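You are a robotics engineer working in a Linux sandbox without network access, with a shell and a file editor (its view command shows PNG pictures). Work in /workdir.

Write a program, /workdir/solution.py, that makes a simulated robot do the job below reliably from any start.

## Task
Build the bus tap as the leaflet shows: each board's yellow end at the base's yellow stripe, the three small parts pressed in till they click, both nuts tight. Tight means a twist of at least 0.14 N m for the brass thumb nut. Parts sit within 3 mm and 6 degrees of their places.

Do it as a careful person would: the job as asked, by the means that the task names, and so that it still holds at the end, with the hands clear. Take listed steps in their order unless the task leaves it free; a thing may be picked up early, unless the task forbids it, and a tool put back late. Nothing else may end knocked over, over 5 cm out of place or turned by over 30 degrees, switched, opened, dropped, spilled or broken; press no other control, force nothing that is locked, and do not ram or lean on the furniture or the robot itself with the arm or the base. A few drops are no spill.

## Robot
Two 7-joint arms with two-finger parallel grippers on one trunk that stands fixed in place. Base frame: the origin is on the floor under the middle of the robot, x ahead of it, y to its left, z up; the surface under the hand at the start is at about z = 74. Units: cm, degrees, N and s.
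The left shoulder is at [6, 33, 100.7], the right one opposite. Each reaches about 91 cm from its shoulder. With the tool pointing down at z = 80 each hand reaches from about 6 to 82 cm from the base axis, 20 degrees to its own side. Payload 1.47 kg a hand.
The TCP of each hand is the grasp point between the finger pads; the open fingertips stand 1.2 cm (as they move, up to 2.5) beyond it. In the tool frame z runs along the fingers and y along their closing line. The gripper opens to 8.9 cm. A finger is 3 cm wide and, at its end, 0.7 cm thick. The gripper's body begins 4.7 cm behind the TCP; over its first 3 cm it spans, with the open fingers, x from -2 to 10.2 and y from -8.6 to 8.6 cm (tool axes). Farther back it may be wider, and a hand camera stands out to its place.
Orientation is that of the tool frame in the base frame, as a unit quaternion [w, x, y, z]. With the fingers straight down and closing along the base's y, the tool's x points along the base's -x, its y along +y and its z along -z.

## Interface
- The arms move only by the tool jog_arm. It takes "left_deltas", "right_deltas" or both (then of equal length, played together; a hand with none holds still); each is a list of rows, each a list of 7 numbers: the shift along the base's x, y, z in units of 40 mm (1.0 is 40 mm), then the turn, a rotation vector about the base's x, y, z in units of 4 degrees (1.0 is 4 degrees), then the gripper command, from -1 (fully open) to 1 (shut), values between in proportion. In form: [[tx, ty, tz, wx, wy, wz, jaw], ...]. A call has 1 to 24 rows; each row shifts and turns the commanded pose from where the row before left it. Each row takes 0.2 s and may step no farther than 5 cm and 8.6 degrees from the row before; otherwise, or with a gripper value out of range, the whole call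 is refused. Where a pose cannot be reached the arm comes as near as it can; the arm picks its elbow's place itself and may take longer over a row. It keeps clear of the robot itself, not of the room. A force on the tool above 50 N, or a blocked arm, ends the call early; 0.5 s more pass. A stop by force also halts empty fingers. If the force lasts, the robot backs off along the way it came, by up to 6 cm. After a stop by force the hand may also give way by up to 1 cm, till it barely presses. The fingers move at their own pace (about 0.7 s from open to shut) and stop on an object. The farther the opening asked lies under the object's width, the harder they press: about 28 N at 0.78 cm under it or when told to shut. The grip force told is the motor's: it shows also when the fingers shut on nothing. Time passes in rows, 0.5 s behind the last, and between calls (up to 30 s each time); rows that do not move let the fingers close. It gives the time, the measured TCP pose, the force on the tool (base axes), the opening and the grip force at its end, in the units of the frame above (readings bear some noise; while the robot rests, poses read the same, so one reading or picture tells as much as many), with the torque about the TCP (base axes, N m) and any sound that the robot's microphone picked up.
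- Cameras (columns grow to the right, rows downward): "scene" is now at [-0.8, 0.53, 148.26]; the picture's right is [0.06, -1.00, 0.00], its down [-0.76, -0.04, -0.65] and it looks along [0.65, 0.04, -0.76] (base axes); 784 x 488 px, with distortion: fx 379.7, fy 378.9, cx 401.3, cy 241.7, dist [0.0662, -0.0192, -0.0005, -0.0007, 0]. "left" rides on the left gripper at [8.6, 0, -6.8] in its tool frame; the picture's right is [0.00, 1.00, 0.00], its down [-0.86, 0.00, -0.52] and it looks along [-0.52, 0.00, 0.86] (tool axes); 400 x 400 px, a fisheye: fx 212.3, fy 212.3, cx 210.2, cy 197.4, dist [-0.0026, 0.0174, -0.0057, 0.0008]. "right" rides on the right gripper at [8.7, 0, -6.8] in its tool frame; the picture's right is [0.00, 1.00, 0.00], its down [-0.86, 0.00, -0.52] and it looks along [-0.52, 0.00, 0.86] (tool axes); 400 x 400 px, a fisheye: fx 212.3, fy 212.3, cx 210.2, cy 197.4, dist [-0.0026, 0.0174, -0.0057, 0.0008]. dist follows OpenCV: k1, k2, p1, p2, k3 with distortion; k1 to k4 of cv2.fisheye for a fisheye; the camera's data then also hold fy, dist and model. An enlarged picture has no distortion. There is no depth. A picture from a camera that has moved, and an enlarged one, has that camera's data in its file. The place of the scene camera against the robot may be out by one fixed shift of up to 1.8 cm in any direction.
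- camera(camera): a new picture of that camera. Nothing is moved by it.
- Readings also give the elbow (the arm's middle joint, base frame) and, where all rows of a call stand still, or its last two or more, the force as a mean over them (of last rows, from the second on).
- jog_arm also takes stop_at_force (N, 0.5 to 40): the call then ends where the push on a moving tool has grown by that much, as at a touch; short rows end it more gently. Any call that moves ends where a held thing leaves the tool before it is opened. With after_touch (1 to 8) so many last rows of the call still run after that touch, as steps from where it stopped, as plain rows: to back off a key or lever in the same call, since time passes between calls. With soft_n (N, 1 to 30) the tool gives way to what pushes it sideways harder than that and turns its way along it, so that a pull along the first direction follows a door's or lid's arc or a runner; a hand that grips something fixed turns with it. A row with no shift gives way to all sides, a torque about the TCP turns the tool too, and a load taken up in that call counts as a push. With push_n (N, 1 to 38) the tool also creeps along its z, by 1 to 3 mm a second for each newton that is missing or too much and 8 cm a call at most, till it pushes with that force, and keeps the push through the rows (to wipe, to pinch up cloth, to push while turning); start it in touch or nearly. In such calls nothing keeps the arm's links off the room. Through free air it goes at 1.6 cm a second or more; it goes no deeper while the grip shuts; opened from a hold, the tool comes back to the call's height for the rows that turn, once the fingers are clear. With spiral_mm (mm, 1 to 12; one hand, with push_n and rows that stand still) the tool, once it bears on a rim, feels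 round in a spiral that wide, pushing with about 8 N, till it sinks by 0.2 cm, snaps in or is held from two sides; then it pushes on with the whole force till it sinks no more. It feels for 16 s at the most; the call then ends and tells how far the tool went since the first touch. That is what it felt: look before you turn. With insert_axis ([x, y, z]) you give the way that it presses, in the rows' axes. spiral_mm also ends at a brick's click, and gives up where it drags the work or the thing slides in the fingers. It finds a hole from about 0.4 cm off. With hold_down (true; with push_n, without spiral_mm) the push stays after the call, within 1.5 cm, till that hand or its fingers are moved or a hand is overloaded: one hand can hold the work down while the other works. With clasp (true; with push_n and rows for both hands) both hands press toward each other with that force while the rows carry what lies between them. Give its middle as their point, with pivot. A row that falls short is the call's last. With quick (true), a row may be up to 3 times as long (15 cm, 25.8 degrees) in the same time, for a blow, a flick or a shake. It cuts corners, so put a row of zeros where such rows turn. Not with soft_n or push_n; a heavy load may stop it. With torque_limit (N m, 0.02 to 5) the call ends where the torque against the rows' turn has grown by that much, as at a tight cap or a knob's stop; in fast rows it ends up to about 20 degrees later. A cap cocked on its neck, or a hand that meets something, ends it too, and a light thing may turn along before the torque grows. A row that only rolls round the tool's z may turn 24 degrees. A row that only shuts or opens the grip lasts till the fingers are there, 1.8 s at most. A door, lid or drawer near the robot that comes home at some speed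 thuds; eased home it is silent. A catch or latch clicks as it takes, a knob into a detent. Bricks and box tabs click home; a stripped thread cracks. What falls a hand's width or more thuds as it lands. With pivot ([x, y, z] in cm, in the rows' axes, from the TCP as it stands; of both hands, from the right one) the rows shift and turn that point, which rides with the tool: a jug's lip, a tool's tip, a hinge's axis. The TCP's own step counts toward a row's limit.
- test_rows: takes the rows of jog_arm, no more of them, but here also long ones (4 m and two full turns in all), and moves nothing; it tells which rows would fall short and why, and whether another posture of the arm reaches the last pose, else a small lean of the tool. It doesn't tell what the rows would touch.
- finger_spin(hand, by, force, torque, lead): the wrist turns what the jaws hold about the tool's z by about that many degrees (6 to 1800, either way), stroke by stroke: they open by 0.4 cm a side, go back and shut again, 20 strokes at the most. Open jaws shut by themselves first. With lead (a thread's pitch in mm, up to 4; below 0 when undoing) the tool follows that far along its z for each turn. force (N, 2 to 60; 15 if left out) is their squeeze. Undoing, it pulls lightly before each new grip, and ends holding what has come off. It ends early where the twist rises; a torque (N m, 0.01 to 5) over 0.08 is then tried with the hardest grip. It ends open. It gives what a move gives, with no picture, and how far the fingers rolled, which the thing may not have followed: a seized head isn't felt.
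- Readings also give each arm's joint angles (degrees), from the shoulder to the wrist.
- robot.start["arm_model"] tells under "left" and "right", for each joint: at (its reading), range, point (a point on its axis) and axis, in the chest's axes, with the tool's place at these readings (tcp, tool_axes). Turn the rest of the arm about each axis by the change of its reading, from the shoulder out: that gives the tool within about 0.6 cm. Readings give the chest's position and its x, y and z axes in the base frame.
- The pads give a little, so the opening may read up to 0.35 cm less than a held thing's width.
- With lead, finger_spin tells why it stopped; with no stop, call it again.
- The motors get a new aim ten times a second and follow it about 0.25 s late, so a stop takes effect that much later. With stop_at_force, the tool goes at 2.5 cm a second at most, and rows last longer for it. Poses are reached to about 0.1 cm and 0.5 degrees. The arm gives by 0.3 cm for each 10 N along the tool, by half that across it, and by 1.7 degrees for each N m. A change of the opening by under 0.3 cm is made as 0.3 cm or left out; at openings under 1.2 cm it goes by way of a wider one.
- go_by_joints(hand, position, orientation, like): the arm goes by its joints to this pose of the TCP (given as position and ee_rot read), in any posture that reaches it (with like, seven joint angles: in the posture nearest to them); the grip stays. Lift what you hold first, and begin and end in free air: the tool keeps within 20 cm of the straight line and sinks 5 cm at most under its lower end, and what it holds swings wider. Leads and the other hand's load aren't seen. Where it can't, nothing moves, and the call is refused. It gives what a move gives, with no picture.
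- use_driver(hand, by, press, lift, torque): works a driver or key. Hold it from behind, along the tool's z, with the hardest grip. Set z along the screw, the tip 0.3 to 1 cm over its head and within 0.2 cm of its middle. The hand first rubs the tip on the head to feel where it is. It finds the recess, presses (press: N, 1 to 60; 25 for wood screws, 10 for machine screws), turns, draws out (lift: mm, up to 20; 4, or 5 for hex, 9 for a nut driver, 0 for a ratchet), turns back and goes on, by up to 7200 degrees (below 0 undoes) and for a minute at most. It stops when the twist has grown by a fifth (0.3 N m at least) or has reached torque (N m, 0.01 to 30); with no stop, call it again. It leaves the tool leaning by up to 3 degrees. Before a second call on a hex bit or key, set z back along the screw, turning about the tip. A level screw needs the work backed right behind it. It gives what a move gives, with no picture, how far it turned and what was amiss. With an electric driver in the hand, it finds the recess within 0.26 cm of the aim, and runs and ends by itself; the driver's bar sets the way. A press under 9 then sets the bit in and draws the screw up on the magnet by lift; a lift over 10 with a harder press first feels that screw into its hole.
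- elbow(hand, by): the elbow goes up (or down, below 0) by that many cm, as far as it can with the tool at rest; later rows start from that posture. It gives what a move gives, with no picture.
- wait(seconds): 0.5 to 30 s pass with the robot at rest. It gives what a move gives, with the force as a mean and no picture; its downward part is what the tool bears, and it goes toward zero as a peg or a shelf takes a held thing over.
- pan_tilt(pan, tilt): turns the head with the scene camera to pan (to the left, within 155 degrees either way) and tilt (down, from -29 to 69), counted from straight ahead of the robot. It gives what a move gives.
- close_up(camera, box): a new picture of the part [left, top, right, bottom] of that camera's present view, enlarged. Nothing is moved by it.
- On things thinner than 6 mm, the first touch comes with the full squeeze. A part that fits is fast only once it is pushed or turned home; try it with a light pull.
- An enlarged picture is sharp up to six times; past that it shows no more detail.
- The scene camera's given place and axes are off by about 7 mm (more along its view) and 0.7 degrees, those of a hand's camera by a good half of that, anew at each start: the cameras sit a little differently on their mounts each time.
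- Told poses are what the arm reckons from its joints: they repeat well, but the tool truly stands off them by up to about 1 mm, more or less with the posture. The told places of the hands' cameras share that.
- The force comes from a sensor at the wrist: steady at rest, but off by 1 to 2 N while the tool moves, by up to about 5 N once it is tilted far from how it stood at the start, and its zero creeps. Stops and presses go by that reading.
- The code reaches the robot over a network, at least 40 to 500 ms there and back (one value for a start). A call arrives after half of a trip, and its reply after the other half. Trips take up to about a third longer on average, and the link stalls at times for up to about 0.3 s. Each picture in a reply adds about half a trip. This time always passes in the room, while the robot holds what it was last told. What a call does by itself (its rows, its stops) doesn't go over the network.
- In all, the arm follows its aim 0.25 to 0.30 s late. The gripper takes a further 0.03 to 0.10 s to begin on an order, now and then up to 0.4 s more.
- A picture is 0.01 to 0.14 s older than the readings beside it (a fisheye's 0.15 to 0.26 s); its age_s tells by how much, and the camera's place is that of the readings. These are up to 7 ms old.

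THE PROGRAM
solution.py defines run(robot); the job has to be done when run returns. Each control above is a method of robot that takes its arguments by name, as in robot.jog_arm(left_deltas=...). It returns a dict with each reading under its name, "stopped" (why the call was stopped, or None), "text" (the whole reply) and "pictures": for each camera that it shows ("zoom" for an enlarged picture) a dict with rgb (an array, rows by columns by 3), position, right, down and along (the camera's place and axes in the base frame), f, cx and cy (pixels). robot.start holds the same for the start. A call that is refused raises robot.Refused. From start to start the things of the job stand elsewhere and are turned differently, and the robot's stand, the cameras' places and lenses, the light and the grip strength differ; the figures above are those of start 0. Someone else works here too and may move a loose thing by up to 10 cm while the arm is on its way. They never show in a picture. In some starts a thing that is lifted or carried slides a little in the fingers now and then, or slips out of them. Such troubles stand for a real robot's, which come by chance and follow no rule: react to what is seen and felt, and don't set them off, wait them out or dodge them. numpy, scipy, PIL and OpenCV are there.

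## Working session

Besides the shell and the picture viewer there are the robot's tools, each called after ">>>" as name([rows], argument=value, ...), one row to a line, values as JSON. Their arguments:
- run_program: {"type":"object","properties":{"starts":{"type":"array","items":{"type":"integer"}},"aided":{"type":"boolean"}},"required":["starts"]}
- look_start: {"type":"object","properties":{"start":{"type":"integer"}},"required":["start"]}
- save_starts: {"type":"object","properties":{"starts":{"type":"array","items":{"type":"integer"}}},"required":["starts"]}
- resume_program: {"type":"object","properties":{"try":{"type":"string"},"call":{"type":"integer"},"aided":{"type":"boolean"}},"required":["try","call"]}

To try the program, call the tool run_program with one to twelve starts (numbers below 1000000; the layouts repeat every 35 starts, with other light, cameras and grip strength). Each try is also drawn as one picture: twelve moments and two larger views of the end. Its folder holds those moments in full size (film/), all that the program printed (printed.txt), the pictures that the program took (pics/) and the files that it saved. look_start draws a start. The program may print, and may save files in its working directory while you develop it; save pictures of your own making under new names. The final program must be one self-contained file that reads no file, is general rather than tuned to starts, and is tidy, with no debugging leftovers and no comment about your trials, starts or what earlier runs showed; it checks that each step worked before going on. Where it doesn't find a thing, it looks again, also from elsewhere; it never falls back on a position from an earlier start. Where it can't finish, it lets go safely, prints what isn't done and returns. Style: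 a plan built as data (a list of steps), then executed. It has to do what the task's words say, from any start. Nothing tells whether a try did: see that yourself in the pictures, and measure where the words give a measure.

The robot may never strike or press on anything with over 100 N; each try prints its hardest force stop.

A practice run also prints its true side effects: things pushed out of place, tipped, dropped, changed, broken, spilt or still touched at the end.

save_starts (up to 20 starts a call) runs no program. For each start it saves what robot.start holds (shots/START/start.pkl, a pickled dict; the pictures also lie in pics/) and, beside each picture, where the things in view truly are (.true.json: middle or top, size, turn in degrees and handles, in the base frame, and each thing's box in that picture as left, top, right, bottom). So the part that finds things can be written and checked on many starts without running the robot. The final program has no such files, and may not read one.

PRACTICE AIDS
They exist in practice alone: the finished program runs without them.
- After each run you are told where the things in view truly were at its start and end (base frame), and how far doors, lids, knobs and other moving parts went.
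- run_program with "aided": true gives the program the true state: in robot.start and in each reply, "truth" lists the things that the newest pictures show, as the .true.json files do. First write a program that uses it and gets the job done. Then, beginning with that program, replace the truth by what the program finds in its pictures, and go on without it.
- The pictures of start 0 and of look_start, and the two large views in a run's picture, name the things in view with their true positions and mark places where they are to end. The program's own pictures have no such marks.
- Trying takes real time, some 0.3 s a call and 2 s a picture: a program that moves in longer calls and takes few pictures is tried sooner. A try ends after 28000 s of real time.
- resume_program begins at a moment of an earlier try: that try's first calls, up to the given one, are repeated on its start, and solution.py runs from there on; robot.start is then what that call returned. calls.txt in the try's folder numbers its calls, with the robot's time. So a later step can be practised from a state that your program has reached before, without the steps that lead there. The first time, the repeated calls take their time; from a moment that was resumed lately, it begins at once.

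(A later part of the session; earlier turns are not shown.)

```bash
cd /workdir; cat src/d_vision.py
```

```text
# ---------------------------------------------------------------- vision

# hue, how far it may be off, least saturation
HUES = {"red": (1, 14, 0.45), "blue": (221, 12, 0.5), "purple": (272, 26, 0.33),
        "yellow": (44, 10, 0.47), "brass": (43, 12, 0.47), "brown": (29, 11, 0.47),
        "green": (134, 17, 0.3), "teal": (185, 13, 0.45)}
BINS = 8


def ramp(value, low, high):
    return np.clip((value - low) / (high - low), 0, 1)


def orthonormal(matrix):
    left, _, right = np.linalg.svd(matrix)
    return left @ right


def told_pose(picture):
    axes = np.column_stack([picture["right"], picture["down"], picture["along"]])
    return frame(orthonormal(axes), picture["position"])


def whitened(rgb, white):
    """The picture without the colour cast that this white shows."""
    return np.clip(rgb * (np.mean(white) / np.asarray(white)), 0, 255).astype(np.uint8)


class View:
    """An undistorted picture, with the pose of its camera and what stood in its way."""

    def __init__(self, rgb, focal, centre, told, correction, screen=None, level=None):
        self.rgb, self.focal, self.centre = rgb, focal, np.asarray(centre, float)
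        self.told, self.correction, self.screen = told, correction, screen
        self.size = np.array(rgb.shape[1::-1])
        self.smooth = cv2.GaussianBlur(rgb.astype(np.float32), (0, 0), 0.7)
        self.hsv = cv2.cvtColor(self.smooth / 255, cv2.COLOR_RGB2HSV)
        self.level = level or float(np.percentile(self.hsv[::4, ::4, 2], 70))
        self.tints = {}

    @property
    def pose(self):
        return self.told @ self.correction

    @property
    def eye(self):
        return self.pose[:3, 3]

    def project(self, points):
        local = apply(inverse(self.pose), points)
        return self.centre + self.focal * local[..., :2] / np.maximum(local[..., 2:], 0.1)

    def on_level(self, pixels, z):
        """Where the rays through these pixels meet the height z."""
        flat = (np.asarray(pixels, float) - self.centre) / self.focal
        rays = np.concatenate([flat, np.ones_like(flat[..., :1])], -1) @ self.pose[:3, :3].T
        return self.eye + rays * (z - self.eye[2]) / np.minimum(rays[..., 2:], -0.05)

    def scale(self, point):
        """Pixels per cm at that point."""
        return self.focal / max(apply(inverse(self.pose), point)[2], 1.0)

    def inside(self, pixels, margin=0):
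        return ((pixels >= margin) & (pixels <= self.size - 1 - margin)).all(-1)

    def patch(self, point, radius, scale):
        """The part round a point, resampled to that many pixels per cm."""
        factor, half = scale / self.scale(point), int(radius * scale)
        offset = half - factor * self.project(point)
        rgb = cv2.GaussianBlur(self.rgb, (0, 0), 0.4 / factor) if factor < 0.8 else self.rgb
        rgb = cv2.warpAffine(rgb, np.c_[factor * np.eye(2), offset], (2 * half + 1, 2 * half + 1),
                             borderMode=cv2.BORDER_REPLICATE)
        return View(rgb, self.focal * factor, self.centre * factor + offset, self.told,
                    self.correction, self.screen, self.level)

    def past(self, shape):
        """The same view, knowing that this shape is in the way as well."""
        view = copy.copy(self)
        view.screen = shape if self.screen is None else self.screen + shape
        return view

    def tint(self, colour):
        """For each pixel, from 0 to 1, how well it has that colour."""
        if colour not in self.tints:
            hue, saturation, value = np.moveaxis(self.hsv, -1, 0)
            value = value / self.level
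            if colour == "dark":
                match = ramp(value, 0.62, 0.42) * ramp(saturation * value, 0.3, 0.2)
            elif colour == "white":
                match = ramp(saturation, 0.27, 0.18) * ramp(value, 0.7, 0.95)
            elif colour == "gleam":
                match = np.maximum(self.tint("brass"), ramp(abs(hue - 57), 17, 12) * ramp(self.hsv[..., 2], 0.8, 0.88))
            elif colour == "grey":
                match = ramp(saturation, 0.27, 0.18) * ramp(value, 0.3, 0.45)
            else:
                middle, width, least = HUES[colour]
                match = (ramp(abs((hue - middle + 180) % 360 - 180), 1.3 * width, 0.7 * width)
                         * ramp(saturation, least - 0.05, least + 0.05) * ramp(value, 0.08, 0.16))
            self.tints[colour] = match.astype(np.float32)
        return self.tints[colour]

    def clutter(self):
        """Which pixels show something else than the plain colours of the table and its mats."""
        light = np.log(self.smooth + 8)
        cells = np.clip(np.rint((light[..., ::2] - light[..., 1:2]) / 0.05).astype(int) + 30, 0, 60)
        cells = cells[..., 0] * 61 + cells[..., 1]
        shares = np.bincount(cells.ravel(), minlength=61 * 61).reshape(61, 61) / cells.size
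        common = ndimage.maximum_filter(ndimage.gaussian_filter(shares, 0.8), 3) > 0.004
        plain = common.ravel()[cells] & (self.hsv[..., 1] > 0.2) & (self.hsv[..., 2] > 0.3 * self.level)
        return ndimage.binary_opening(~plain, np.ones((3, 3)))

    def silhouette(self, shape, pose, margin):
        """Which pixels a shape covers, grown (or shrunk) by the margin in cm."""
        mask = np.zeros(self.rgb.shape[:2], np.uint8)
        corners = apply(pose, shape.corners)
        outline = cv2.convexHull(np.rint(self.project(corners)).astype(np.int32))
        cv2.fillConvexPoly(mask, outline, 1)
        cv2.polylines(mask, [outline], True, int(margin >= 0), max(1, int(2 * abs(margin) * self.scale(corners[0]))))
        return mask > 0

    def sample(self, image, pixels):
        pixels = np.atleast_2d(pixels).astype(np.float32)
        grid = pixels if pixels.ndim == 3 else pixels[None]
        values = cv2.remap(image, grid[..., 0], grid[..., 1], cv2.INTER_LINEAR,
                           borderMode=cv2.BORDER_REPLICATE)
        return values if pixels.ndim == 3 else values[0]

    def sees(self, points, pixels, margin=3):
        seen = self.inside(pixels, margin)
        if self.screen is not None and seen.any():
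            seen[seen] = ~self.screen.hides(points[seen], self.eye, 0.06)
        return seen

    def outline(self, shape, pose):
        """A shape's visible edge points (its own frame), their pixels and the normals there."""
        points, tangents = shape.outline(apply(inverse(pose), self.eye))
        world = apply(pose, points)
        pixels = self.project(world)
        along = self.project(apply(pose, points + 0.01 * tangents)) - pixels
        seen = self.sees(world, pixels) & (np.linalg.norm(along, axis=1) > 0.002 * self.scale(pose[:3, 3]))
        return points[seen], pixels[seen], unit(along[seen, ::-1] * [1, -1])

    def spots(self, shape, pose):
        """The pixels, colours and weights of a shape's visible spots; each colour weighs alike."""
        eye, points = apply(inverse(pose), self.eye), shape.spots[:, :3]
        facing = (unit(eye - points) * shape.spots[:, 3:]).sum(1)
        world = apply(pose, points)
        pixels = self.project(world)
        seen = (facing > 0.25) & ~shape.hides(points, eye, -0.04) & self.sees(world, pixels, 0)
        colours, weights = shape.colours[seen], facing[seen] ** 2
        for colour in set(colours):
            weights[colours == colour] /= max(weights[colours == colour].sum(), 2.0)
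        return pixels[seen], colours, weights / max(weights.sum(), 1e-6)


class Match:
    """A shape's edge points, each paired with the nearest clear edge in a view."""

    def __init__(self, view, shape, pose, reach):
        self.view = view
        self.points, pixels, self.normals = view.outline(shape, pose)
        self.offsets = self.weights = np.zeros(len(pixels))
        if len(pixels):
            self.offsets, strength = self.nearest_edges(pixels, reach)
            self.weights = np.minimum(strength / 20, 1)
        self.found = pixels + self.offsets[:, None] * self.normals

    def nearest_edges(self, pixels, reach):
        steps = np.arange(-int(reach) - 2, int(reach) + 2.1)
        lines = pixels[:, None] + steps[:, None] * self.normals[:, None]
        aside = 1.2 * (self.normals[:, ::-1] * [1, -1])[:, None]
        profile = sum(self.view.sample(self.view.smooth, lines + k * aside) for k in (-1, 0, 1)) / 3
        slope = np.linalg.norm(profile[:, 2:] - profile[:, :-2], axis=2) / 2
        before, here, after = slope[:, :-2], slope[:, 1:-1], slope[:, 2:]
        peaks = (here >= before) & (here > after) & (here > 3)
        merit = peaks * np.sqrt(here) * np.exp(-2 * (steps[2:-2] / reach) ** 2)
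        best = np.arange(len(pixels)), merit.argmax(1)
        a, b, c = before[best], here[best], after[best]
        offsets = steps[2:-2][best[1]] + 0.5 * (a - c) / np.minimum(a - 2 * b + c, -1e-6)
        return np.where(peaks[best], offsets, reach), b * peaks[best]

    def misses(self, pose):
        """The pixel errors at a pose, and their slopes for nudges of the part and the camera."""
        view = self.view
        relative = inverse(view.pose) @ pose
        local = apply(relative, self.points)
        flat = local[:, :2] / local[:, 2:]
        errors = ((self.found - view.centre - view.focal * flat) * self.normals).sum(1)
        pull = view.focal / local[:, 2:] * np.c_[self.normals, -(self.normals * flat).sum(1)]
        own = pull @ relative[:3, :3]
        return errors, np.c_[np.cross(self.points, own), own], -np.c_[np.cross(local, pull), pull]


def leeway(pose, place=(9, 9, 9), angle=(60, 60, 60), axes=np.eye(3)):
    """A belief in a pose, within so many cm along and degrees about the given axes."""
    change = np.kron(np.eye(2), axes.T @ pose[:3, :3])
    return pose, change.T @ np.diag(np.r_[np.radians(angle), place] ** -2.0) @ change


def fit(shape, pose, views, belief=None, reach=0.3):
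    """Refine a pose, which is right to within the reach (cm), by the edges in the views."""
    expected, firmness = belief or leeway(pose, (1, 1, 1), (20, 20, 20))
    scales = [view.scale(pose[:3, 3]) for view in views]
    for share in (1, 0.7, 0.45, 0.3, 0.15, 0):
        reaches = [max(2.5, share * reach * scale) for scale in scales]
        matches = [Match(view, shape, pose, pixels) for view, pixels in zip(views, reaches)]
        for softness in (0.6, 0.4, 0.25):
            normal, push = firmness.copy(), -firmness @ as_step(inverse(expected) @ pose)
            for match, pixels in zip(matches, reaches):
                errors, slopes, _ = match.misses(pose)
                weights = 0.5 * match.weights / (1 + (errors / (softness * pixels)) ** 2)
                normal += slopes.T @ (slopes * weights[:, None])
                push += slopes.T @ (errors * weights)
            pose = pose @ nudge(np.linalg.solve(normal, push))
    return pose


def support(shape, pose, views, slack=1.2):
    """How well, from 0 to 1, the views bear out a shape's edges and its colours at a pose."""
    edges, colours = [], []
    for view in views:
        match = Match(view, shape, pose, 3 * slack)
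        pixels, names, weights = view.spots(shape, pose)
        if len(match.points) < 12 or not len(pixels):
            return 0.0, 0.0
        edges.append(np.mean(ramp(match.weights, 0.1, 0.3) / (1 + (match.offsets / slack) ** 4)))
        colours.append(sum(view.sample(view.tint(name), pixels[names == name]) @ weights[names == name]
                           for name in set(names)))
    return float(np.mean(edges)), float(np.mean(colours))


def best_fit(shape, starts, views, place, angle, reaches=(0.25, 0.6)):
    """Of the fits from these starts, each within that leeway, the one that the views bear out best."""
    poses = [fit(shape, start, views, leeway(start, place, angle), reach) for start in starts for reach in reaches]
    return max(poses, key=lambda pose: support(shape, pose, views)[0])


def edge_maps(view):
    """For each direction, how clear an edge that way lies at or beside each pixel."""
    dx, dy = (cv2.Sobel(view.smooth, cv2.CV_32F, *order) / 8 for order in ((1, 0), (0, 1)))
    xx, xy, yy = (dx * dx).sum(2), (dx * dy).sum(2), (dy * dy).sum(2)
    clear, angle = ramp(np.sqrt(xx + yy), 3, 18), 0.5 * np.arctan2(2 * xy, xx - yy)
    maps = [(clear * np.cos(angle - np.pi * k / BINS) ** 6).astype(np.float32) for k in range(BINS)]
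    return [0.5 * (image + cv2.dilate(image, np.ones((3, 3), np.uint8))) for image in maps]


def slide(view, shape, poses, spread):
    """Slide each pose level, by up to the spread, to where it matches best; returns scores and poses."""
    places, size = np.array(poses)[:, :3, 3], np.linalg.norm(shape.corners, axis=1).max()
    scale, centre = np.clip(24 / size, 5.5, 16), places.mean(0)
    patch = view.patch(centre, 1.25 * (size + np.linalg.norm(places - centre, axis=1).max()) + spread + 1, scale)
    reach, names = int(np.ceil(spread * scale)), sorted(set(shape.colours))
    maps = np.pad(np.stack(edge_maps(patch) + [patch.tint(name) for name in names]),
                  ((0, 0), (reach, reach), (reach, reach)))
    windows = np.lib.stride_tricks.sliding_window_view(maps, (2 * reach + 1,) * 2, (1, 2))
    results = []
    for pose in poses:
        _, pixels, normals = patch.outline(shape, pose)
        dots, colours, weights = patch.spots(shape, pose)
        if len(pixels) < 12 or not len(dots):
            results.append((0.0, pose))
            continue
        stride = 1 + len(pixels) // 120
        pixels, normals = pixels[::stride], normals[::stride]
        bins = np.rint(np.arctan2(normals[:, 1], normals[:, 0]) * BINS / np.pi).astype(int) % BINS
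        layers = np.r_[bins, BINS + np.searchsorted(names, colours)]
        columns, rows = np.rint(np.clip(np.vstack([pixels, dots]), 0, patch.size - 1)).astype(int).T
        weights = np.r_[np.full(len(bins), 0.6 / len(bins)), 0.4 * weights].astype(np.float32)
        score = np.tensordot(weights, windows[layers, rows, columns], 1)
        offset = np.array(np.unravel_index(score.argmax(), score.shape)[::-1]) - reach
        moved = pose.copy()
        moved[:3, 3] = patch.on_level(patch.project(pose[:3, 3]) + offset, pose[2, 3])
        results.append((float(score.max()), moved))
    return results


def search(shape, poses, views, spread):
    """Slide the poses in every view and put them where the views agree; the best come first."""
    results = []
    for pose, slid in zip(poses, zip(*(slide(view, shape, poses, spread) for view in views))):
        scores, places = [score for score, _ in slid], [moved[:3, 3] for _, moved in slid]
        rays = [unit(place - view.eye) for place, view in zip(places, views)]
        across = [np.eye(3) - np.outer(ray, ray) for ray in rays] + [0.01 * np.outer(Z, Z)]
        place = np.linalg.solve(sum(across), sum(a @ p for a, p in zip(across, [*places, pose[:3, 3]])))
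        miss = sum(np.linalg.norm(a @ (p - place)) for a, p in zip(across, places))
        results.append((np.mean(scores) - 0.1 * miss, frame(pose[:3, :3], place)))
    return sorted(results, key=lambda result: -result[0])


def lettering(kind, pose, views):
    """How much better a module's top reads the right way round than the wrong way."""
    rows = np.array([[letter == "#" for letter in row] for row in LETTERING[kind.colour].split()], float)
    rows = np.pad(rows, ((2, 2), (0, 0)))
    down, across = (np.indices(rows.shape) - (np.array(rows.shape)[:, None, None] - 1) / 2) * 0.08
    points = apply(pose, np.dstack([across, -down, np.ones_like(down)]))
    lead = 0.0
    for view in views:
        if unit(view.eye - pose[:3, 3]) @ pose[:3, 2] > 0.3:
            seen = view.sample(view.smooth, view.project(points)).min(2)
            ways = [np.corrcoef(seen.ravel() + 1e-6 * across.ravel(), way.ravel())[0, 1]
                    for way in (rows, rows[::-1, ::-1])]
            lead += ways[0] - ways[1]
    return lead


def merit(kind, pose, views):
    """How convincing, up to about 1, it is that the kind lies at the pose."""
    scores = []
    for view in views:
        seen = fit(kind.shape, pose, [view], leeway(pose, (0.05,) * 3, (0.2,) * 3), 0.12) if len(views) > 1 else pose
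        edges, colours = support(kind.shape, seen, [view])
        reading = lettering(kind, seen, [view]) if kind.colour in LETTERING else 0
        scores.append(0.7 * edges + 0.3 * colours + 0.2 * reading)
    return float(np.mean(scores))


def refit(kind, pose, views, table, reach=0.2):
    """Refine the pose of a loose part; if it lies about level on the table, it is taken to."""
    pose, up = kind.tidied(fit(kind.shape, pose, views, leeway(pose, (1, 1, 0.5), (10, 10, 20)), reach))
    upward = apply(frame(pose[:3, :3]), up)
    if angle_between(upward, Z) < 1 + 12 / kind.size and kind.holds:
        level = turned_in_place(swing(upward, Z), pose)
        if abs(level[2, 3] - table - kind.height(up)) < 0.4:
            level[2, 3] = table + kind.height(up)
        pose = fit(kind.shape, pose, views, leeway(level, (1, 1, 0.1), (0.5, 0.5, 20)), 0.1)
    return pose


def coverage(shape, poses, view):
    """For each of some rival poses, how much of what stands out from the table it accounts for."""
    masks, clutter = np.array([view.silhouette(shape, pose, 0) for pose in poses]), view.clutter()
    return ((masks & clutter).sum((1, 2)) - 0.5 * (masks & ~clutter).sum((1, 2))) / max(masks.any(0).sum(), 1)


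def recognise(kind, views, place, table, spread):
    """The merit and the pose of the kind's best match near a place, however it rests or leans."""
    resting = [shift(*place[:2]) @ pose for pose in kind.resting(table, 10)]
    guesses = []
    for _, pose in search(kind.shape, resting, views, spread):
        if len(guesses) < 4 and all(gap(pose, other)[1] > 25 for other in guesses):
            guesses.append(pose)
    tilts = [turn([*axis, 0], tilt) for tilt in (10, 20, 30) for axis in ring(0, 0, 1, 8)]
    for pose in guesses[:3]:
        leaning = [turned_in_place(tilt, pose) for tilt in tilts]
        guesses.append(search(kind.shape, leaning, views, 0.6 + 0.1 * kind.size)[0][1])
    poses = [refit(kind, pose, views, table, 0.2 + 0.03 * kind.size) for pose in guesses]
    sunk = [table - apply(pose, kind.shape.corners)[:, 2].min() for pose in poses]
    merits = [merit(kind, pose, views) for pose in poses] - 0.4 * ramp(np.array(sunk), 0.4, 1.4)
    best = np.argmax(merits + 0.4 * np.mean([coverage(kind.shape, poses, view) for view in views], 0))
    return merits[best], poses[best]


def camera_correction(sightings, height=None):
    """From where one thing seems to lie in each view: the camera's mounting error, and the true pose."""
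    first = sightings[0][1]

    def errors(values):
        correction, pose = nudge(values[:6]), first @ nudge(values[6:])
        steps = [as_step(inverse(pose) @ view.told @ correction @ inverse(view.pose) @ seen)
                 for view, seen in sightings]
        return np.r_[(steps / np.repeat([0.004, 0.05], 3)).ravel(), values[:6] / np.repeat([0.012, 0.4], 3),
                     0 if height is None else (pose[2, 3] - height) / 0.01]

    values = optimize.least_squares(errors, np.zeros(12), loss="soft_l1", x_scale="jac").x
    return nudge(values[:6]), first @ nudge(values[6:])


def held_pose(kind, view, tool, expected, pivot):
    """The pose of a part between the pads, where it may have slid down or turned; None if it isn't there.

    One view shows well in which direction it lies but not how far off, so that follows from the grip.
    """
    def fitted(drop, angle):
        start = shift(z=-drop) @ turned_in_place(turn(tool[:3, 1], angle), expected, pivot)
        belief = leeway(start, (0.2, 0.05, 0.2), (0.3, 4 if angle else 0.4, 0.7), tool[:3, :3])
        pose = fit(kind.shape, start, [view], belief, 0.2)
        likely = (0.1 if drop else 0.2) if not angle else (0 if gap(pose, expected)[1] > 4 else -1)
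        return support(kind.shape, pose, [view])[0] + likely - 0.2 * gap(pose, start)[0], pose

    score, seen = max(itertools.starmap(fitted, itertools.product((-0.3, 0, 0.3, 0.6), (-16, -8, 0, 8, 16))),
                      key=lambda result: result[0])
    if kind.round:
        seen = turned_in_place(swing(expected[:3, 2], seen[:3, 2]), frame(expected[:3, :3], seen[:3, 3]))
    towards = turned_in_place(frame(seen[:3, :3] @ expected[:3, :3].T), expected, pivot)[:3, 3] - view.eye
    ray = unit(seen[:3, 3] - view.eye)
    slid = 2 * max(0, np.linalg.norm(np.cross(towards, ray)) - 0.1)
    weighted = ray / [0.06 ** 2, 0.06 ** 2, 0.06 ** 2 + slid ** 2]
    return frame(seen[:3, :3], view.eye + ray * (weighted @ towards) / (weighted @ ray)) if score > 0.5 else None
```

```bash
cd /workdir; cat src/a_geometry.py src/e_hand.py
```

```text
"""Builds the bus tap: three boards, three plugs, four spacers and two nuts on a base.

Things are found by colour in the head camera and then measured by fitting their
edges in enlarged hand-camera pictures.  Lengths are in cm and angles in degrees;
a pose is a 4 x 4 matrix in the robot's base frame.
"""
import contextlib
import copy
import functools
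import itertools
from dataclasses import dataclass

import cv2
import numpy as np
from scipy import ndimage, optimize
from scipy.spatial.transform import Rotation

X, Y, Z = np.eye(3)


class Trouble(Exception):
    """A step did not work out."""


class Refusal(Trouble):
    """The robot refused a call, and nothing has moved."""


# ---------------------------------------------------------------- poses

def frame(rotation=None, place=(0, 0, 0)):
    pose = np.eye(4)
    if rotation is not None:
        pose[:3, :3] = rotation
    pose[:3, 3] = place
    return pose


def shift(x=0.0, y=0.0, z=0.0):
    return frame(place=(x, y, z))


def turn(axis, degrees):
    return frame(cv2.Rodrigues(np.asarray(axis, float) * np.radians(degrees))[0])


def inverse(pose):
    return frame(pose[:3, :3].T, -pose[:3, :3].T @ pose[:3, 3])


def apply(pose, points):
    return np.asarray(points, float) @ pose[:3, :3].T + pose[:3, 3]


def nudge(step):
    """The pose of a small rotation vector (radians) and a shift."""
    return frame(cv2.Rodrigues(np.array(step[:3], float))[0], step[3:])


def as_step(pose):
    return np.r_[Rotation.from_matrix(pose[:3, :3]).as_rotvec(), pose[:3, 3]]


def gap(a, b):
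    """The distance and the angle between two poses."""
    step = as_step(inverse(a) @ b)
    return np.linalg.norm(step[3:]), np.degrees(np.linalg.norm(step[:3]))


def unit(vectors):
    vectors = np.asarray(vectors, float)
    return vectors / (np.linalg.norm(vectors, axis=-1, keepdims=True) + 1e-12)


def swing(a, b):
    """The smallest turn that takes direction a to direction b."""
    a, b = unit(a), unit(b)
    axis = np.cross(a, b)
    if np.linalg.norm(axis) < 1e-6:
        axis = np.cross(a, Y if abs(a[0]) > 0.9 else X)
    return turn(unit(axis), angle_between(a, b))


def angle_between(a, b):
    return np.degrees(np.arccos(np.clip(unit(a) @ unit(b), -1, 1)))


def turned_in_place(rotation, pose, centre=None):
    """The pose turned about a point (its own origin by default), in base axes."""
    centre = pose[:3, 3] if centre is None else centre
    return shift(*centre) @ rotation @ shift(*-centre) @ pose


# ---------------------------------------------------------------- the hands

DOWN = frame(np.diag([-1.0, 1.0, -1.0]))
FULL_WIDTH = 8.88
HOME_POSTURE = np.array([30.0, -45.0, -35.0, 130.0, -25.0, 86.0, -140.0])


def fingertip(width):
    """How far the fingertips stand beyond the TCP at this opening."""
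    return np.sqrt(5.3 ** 2 - (width / 2 - 0.95) ** 2) - 2.8


def gripper_boxes(width):
    """The gripper as boxes (x0, x1, y0, y1, z0, z1) in the tool frame; the pads come first."""
    tip, pad, knuckle = fingertip(width), width / 2, 5.2 + 0.39 * width
    finger = [(-1.5, 1.5, pad, pad + 0.7, tip - 3.9, tip),
              (-0.8, 0.8, pad + 0.7, pad + 1.3, tip - 3.9, tip - 0.8),
              (-1.1, 1.1, pad, (pad + 1.3 + knuckle) / 2, -3.0, tip - 3.6),
              (-1.1, 1.1, pad, knuckle, -7.7, -2.9)]
    boxes = [box for x0, x1, y0, y1, z0, z1 in finger
             for box in ((x0, x1, y0, y1, z0, z1), (x0, x1, -y1, -y0, z0, z1))]
    return boxes + [(-2, 2, -4.9, 4.9, -12, -4.7), (-5.2, -2, -3, 3, -11.5, -7.5), (2, 10.4, -2.3, 2.3, -11, -5.7)]


@functools.lru_cache(None)
def gripper_screen(width):
    """What the gripper hides from its own camera."""
    shape = Shape()
    for box in gripper_boxes(width)[:4]:
        shape.solid(oblong(*box[:4]), *box[4:])
    return shape


@functools.lru_cache(None)
def gripper_points(width):
    """Points all over the gripper's skin, and the room that each of them needs."""
    points, room = [], []
    for index, box in enumerate(gripper_boxes(width)):
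        low, high = np.array(box).reshape(3, 2).T
        step = 0.5 if index < 4 else 1.2
        grid = np.array(list(itertools.product(
            *(np.linspace(a, b, int(np.ceil((b - a) / step)) + 1) for a, b in zip(low, high)))))
        grid = grid[((grid < low + 1e-6) | (grid > high - 1e-6)).any(1)]
        points.append(grid)
        room.append(np.full(len(grid), index >= 4))
    return np.vstack(points), np.concatenate(room)


def way(start, goal, wind=0, step=4.0, angle=8.0):
    """Poses in steps from start to goal, with so many more full turns about the vertical."""
    change = goal[:3, :3] @ start[:3, :3].T
    quaternion = Rotation.from_matrix(change).as_quat()
    yaw = (np.degrees(2 * np.arctan2(*quaternion[2:])) + 180) % 360 - 180 + 360 * wind
    lean = as_step(turn(Z, -yaw) @ frame(change))
    stride = goal[:3, 3] - start[:3, 3]
    count = int(np.ceil(max(1, np.linalg.norm(stride) / step,
                            np.hypot(yaw, np.degrees(np.linalg.norm(lean))) / angle)))
    return [frame((turn(Z, yaw * share) @ nudge(lean * share) @ start)[:3, :3], start[:3, 3] + share * stride)
            for share in np.arange(1, count + 1) / count]


class Arm:
    """The kinematics of one arm."""

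    def __init__(self, model, chest):
        self.zero = np.array(model["at"], float)
        self.low, self.high = np.array(model["range"], float).T
        self.points = apply(chest, model["point"])
        self.axes = unit(np.array(model["axis"]) @ chest[:3, :3].T)
        self.crosses = np.array([np.cross(np.eye(3), axis) for axis in self.axes])
        self.tool = chest @ frame(orthonormal(np.array(model["tool_axes"], float).T), model["tcp"])

    def forward(self, angles):
        """The tool's pose, and each joint's place and axis."""
        turns = np.radians(angles - self.zero)[:, None, None]
        joints = np.tile(np.eye(4), (7, 1, 1))
        joints[:, :3, :3] += np.sin(turns) * self.crosses + (1 - np.cos(turns)) * (self.crosses @ self.crosses)
        joints[:, :3, 3] = self.points - np.einsum("nij,nj->ni", joints[:, :3, :3], self.points)
        chain = np.array(list(itertools.accumulate(joints, np.matmul)))
        return (chain[-1] @ self.tool, np.einsum("nij,nj->ni", chain[:, :3, :3], self.points) + chain[:, :3, 3],
                np.einsum("nij,nj->ni", chain[:, :3, :3], self.axes))

    def follow(self, angles, poses):
        """The joint angles after passing through the poses, and by how much the last is missed."""
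        angles = np.array(angles, float)
        for goal, rounds in zip(poses, [2] * (len(poses) - 1) + [10]):
            for _ in range(rounds):
                tool, points, axes = self.forward(angles)
                error = np.r_[20 * cv2.Rodrigues(goal[:3, :3] @ tool[:3, :3].T)[0].ravel(),
                              goal[:3, 3] - tool[:3, 3]]
                if np.linalg.norm(error) < 0.05:
                    break
                slopes = np.vstack([20 * axes.T, np.cross(axes, tool[:3, 3] - points).T])
                change = np.degrees(slopes.T @ np.linalg.solve(slopes @ slopes.T + 2 * np.eye(6), error))
                angles += change * min(1, 25 / abs(change[:6]).max(initial=1))
        return angles, np.linalg.norm(error)

    def strain(self, angles):
        """How near a posture is to the joints' limits, a stretched elbow or a straight wrist."""
        spare = np.minimum(angles - self.low, self.high - angles)
        spare -= [0, 0, 0, 10, 0, 0, 15]
        if spare.min() < 8:
            return np.inf
        return (ramp(spare, 35, 8) ** 2).sum() + ramp(angles[5], 35, 5) ** 2

    def skin(self, angles):
        """Points on the lower side of the forearm and the wrist."""
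        points = self.forward(angles)[1]
        centres = np.vstack([np.linspace(points[3], points[4], 6), np.linspace(points[4], points[6], 3)])
        around = np.vstack([[-Z], np.c_[ring(0, 0, 1, 6), np.zeros(6)], np.c_[ring(0, 0, 0.7, 6), np.full(6, -0.7)]])
        return (centres[:, None] + 5.0 * around).reshape(-1, 3)


@dataclass
class Load:
    """A part in a hand: its pose in the tool frame, and how wide it is between the pads."""
    kind: Kind
    pose: np.ndarray
    width: float


class Hand:
    """One arm with its gripper and its camera."""

    def __init__(self, robot, side):
        self.robot, self.side, self.reply = robot, side, robot.start
        self.sign = 1 if side == "left" else -1
        start = robot.start
        self.arm = Arm(start["arm_model"][side], frame(np.array(start["chest axes"]).T, start["chest position"]))
        self.home = shift(34, 48 * self.sign, 104) @ turn(Z, 30 * self.sign) @ DOWN
        self.posture = self.arm.follow(HOME_POSTURE, way(self.arm.forward(HOME_POSTURE)[0], self.home))[0]
        self.fisheye = start["pictures"][side]
        self.lens = inverse(self.pose) @ told_pose(self.fisheye)
        self.correction = np.eye(4)
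        self.opening, self.load = FULL_WIDTH, None

    def read(self, name):
        return np.array(self.reply[f"{self.side}_{name}"], float)

    @property
    def pose(self):
        return frame(Rotation.from_quat(np.roll(self.read("ee_rot"), -1)).as_matrix(), self.read("position"))

    @property
    def width(self):
        return round(self.load.width if self.load else float(self.read("width")), 1)

    @property
    def away(self):
        return gap(self.pose, self.home)[0] > 2

    def facing(self, point, distance, attitude):
        """The tool's pose, in this attitude, from which its camera sees the point past the fingers."""
        return shift(*point) @ attitude @ shift(*-(self.lens[:3, 3] + distance * unit([-0.4, 0, 0.917])))

    def posture_at(self, pose):
        """The joint angles with which the arm, coming from home, takes this pose; None if it can't."""
        angles, miss = self.arm.follow(self.posture, way(self.home, pose, step=20, angle=45))
        angles[6] = (angles[6] + 180) % 360 - 180
        return angles if miss < 0.15 else None

    def order(self, control, **arguments):
        """Call one of the robot's controls; returns why it stopped, if it did."""
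        try:
            self.reply = getattr(self.robot, control)(**arguments)
        except self.robot.Refused as refusal:
            raise Refusal(f"the robot refused a move ({refusal})") from refusal
        stopped = self.reply["stopped"]
        if self.load and self.opening == 0 and (
                self.read("width") < self.load.width - 0.6 or "left the tool" in (stopped or "")):
            name, self.load = self.load.kind.name, None
            raise Trouble(f"the {name} slipped out of the fingers")
        return stopped

    def rows(self, poses, still=0):
        poses, jaw = [self.pose, *poses], 1 - 2 * self.opening / FULL_WIDTH
        rows = [[*(b[:3, 3] - a[:3, 3]) / 4, *np.degrees(as_step(frame(b[:3, :3] @ a[:3, :3].T))[:3]) / 4, jaw]
                for a, b in zip(poses, poses[1:])]
        return np.array(rows + [[0] * 6 + [jaw]] * still, float).tolist()

    def jog(self, poses, still=0, **options):
        """Pass through the poses, then stay for so many rows; returns why it stopped, if it did."""
        rows = self.rows(poses, still)
        for first in range(0, len(rows), 24):
            stopped = self.order("jog_arm", **{f"{self.side}_deltas": rows[first:first + 24]}, **options)
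            if stopped:
                return stopped
        return None

    def reaches(self, poses):
        """Whether the robot expects to pass through the poses."""
        rows = self.rows(poses[::-(1 + len(poses) // 24)][::-1])
        return "fall short" not in self.robot.test_rows(**{f"{self.side}_deltas": rows})["text"]

    def route(self, goals, limit=180):
        """The poses through the goals, turning the way round that keeps the last joint within the limit."""
        start, angles, poses = self.pose, self.read("joint angles"), []
        for goal in goals:
            angles = self.arm.follow(angles, way(start, goal, step=8, angle=20))[0]
            over = int(np.sign(angles[6])) if abs(angles[6]) > limit else 0
            angles[6] -= 360 * over
            poses += way(start, goal, -self.sign * over)
            start = goal
        return poses

    def follow(self, poses, within=1.0):
        """Move through free air."""
        stopped = self.jog(poses, 2)
        distance, angle = gap(self.pose, poses[-1])
        if stopped or distance > within or angle > 4 * within:
            raise Trouble(f"the {self.side} hand did not get where it should ({stopped or 'it fell short'})")

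    def go(self, goal):
        self.follow(way(self.pose, goal))

    def feel(self, goal, force=4.0, step=0.5):
        """Move gently; returns whether the hand met something on the way."""
        return bool(self.jog(way(self.pose, goal, step=step, angle=2), 2, stop_at_force=force))

    def settle(self, goal, within=0.03):
        """Correct small errors of the pose."""
        for _ in range(3):
            distance, angle = gap(self.pose, goal)
            if distance < within and angle < 0.3:
                break
            self.go(goal)

    def push(self, force, direction, rows, **options):
        """Push with a force for so many rows; returns whether a click was heard."""
        self.jog([], rows, push_n=force, insert_axis=direction.tolist(), **options)
        return any(sound in (self.reply.get("heard") or "") for sound in ("snap", "click"))

    def press(self, force, direction, rows=10):
        """Push straight, giving way to the sides."""
        return self.push(force, direction, rows, soft_n=2)

    def seek(self, force, direction):
        """Feel round for the hole, then push."""
        return self.push(force, direction, 2, spiral_mm=4)

    def spin(self, degrees, squeeze, torque):
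        """Screw on what is between the pads; returns whether the twist rose."""
        self.load = None
        stopped = self.order("finger_spin", hand=self.side, by=degrees, force=squeeze, torque=torque, lead=NUT_PITCH)
        self.opening = self.width
        return "twist" in (stopped or "")

    def open(self, width):
        self.opening, self.load = min(width, FULL_WIDTH), None
        self.jog([], 1)

    def shut(self):
        self.opening = 0
        self.jog([], 1)

    def go_home(self):
        """Go to the place beside the work, and take up the posture that leaves most freedom."""
        if self.away and self.jog(self.route([self.home])):
            raise Trouble(f"the {self.side} hand was stopped on its way")
        if self.away or abs(self.read("joint angles") - self.posture).max() > 12:
            quaternion = np.roll(Rotation.from_matrix(self.home[:3, :3]).as_quat(), 1)
            with contextlib.suppress(Refusal):
                self.order("go_by_joints", hand=self.side, position=self.home[:3, 3].tolist(),
                           orientation=quaternion.tolist(), like=self.posture.tolist())

    def measure_load(self, view):
        """See how the part sits between the pads."""
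        load, tool = self.load, self.pose
        pose = held_pose(load.kind, view, tool, tool @ load.pose, apply(tool, (fingertip(load.width) - 0.4) * Z))
        if pose is None:
            raise Trouble(f"the {load.kind.name} does not sit in the fingers as it should")
        load.pose = inverse(tool) @ pose

    def look(self, point, radius):
        """An enlarged picture of what lies within the radius of a point."""
        ray = apply(inverse(self.pose @ self.lens), point)
        lens, size = self.fisheye, np.array(self.fisheye["rgb"].shape[1::-1])
        middle = [lens["cx"], lens["cy"]] + lens["f"] * unit(ray[:2]) * np.arccos(unit(ray)[2])
        half = max(lens["f"] * np.arctan(radius / np.linalg.norm(ray)), 34)
        middle = np.clip(middle, half, size - half)
        box = [int(edge) for edge in (*(middle - half), *(middle + half))]
        picture = self.robot.close_up(camera=self.side, box=box)["pictures"]["zoom"]
        screen = gripper_screen(round(self.width + (0.3 if self.load else 0), 1)).moved(self.pose)
        return View(picture["rgb"], picture["f"], (picture["cx"], picture["cy"]), told_pose(picture),
                    self.correction, screen)
```

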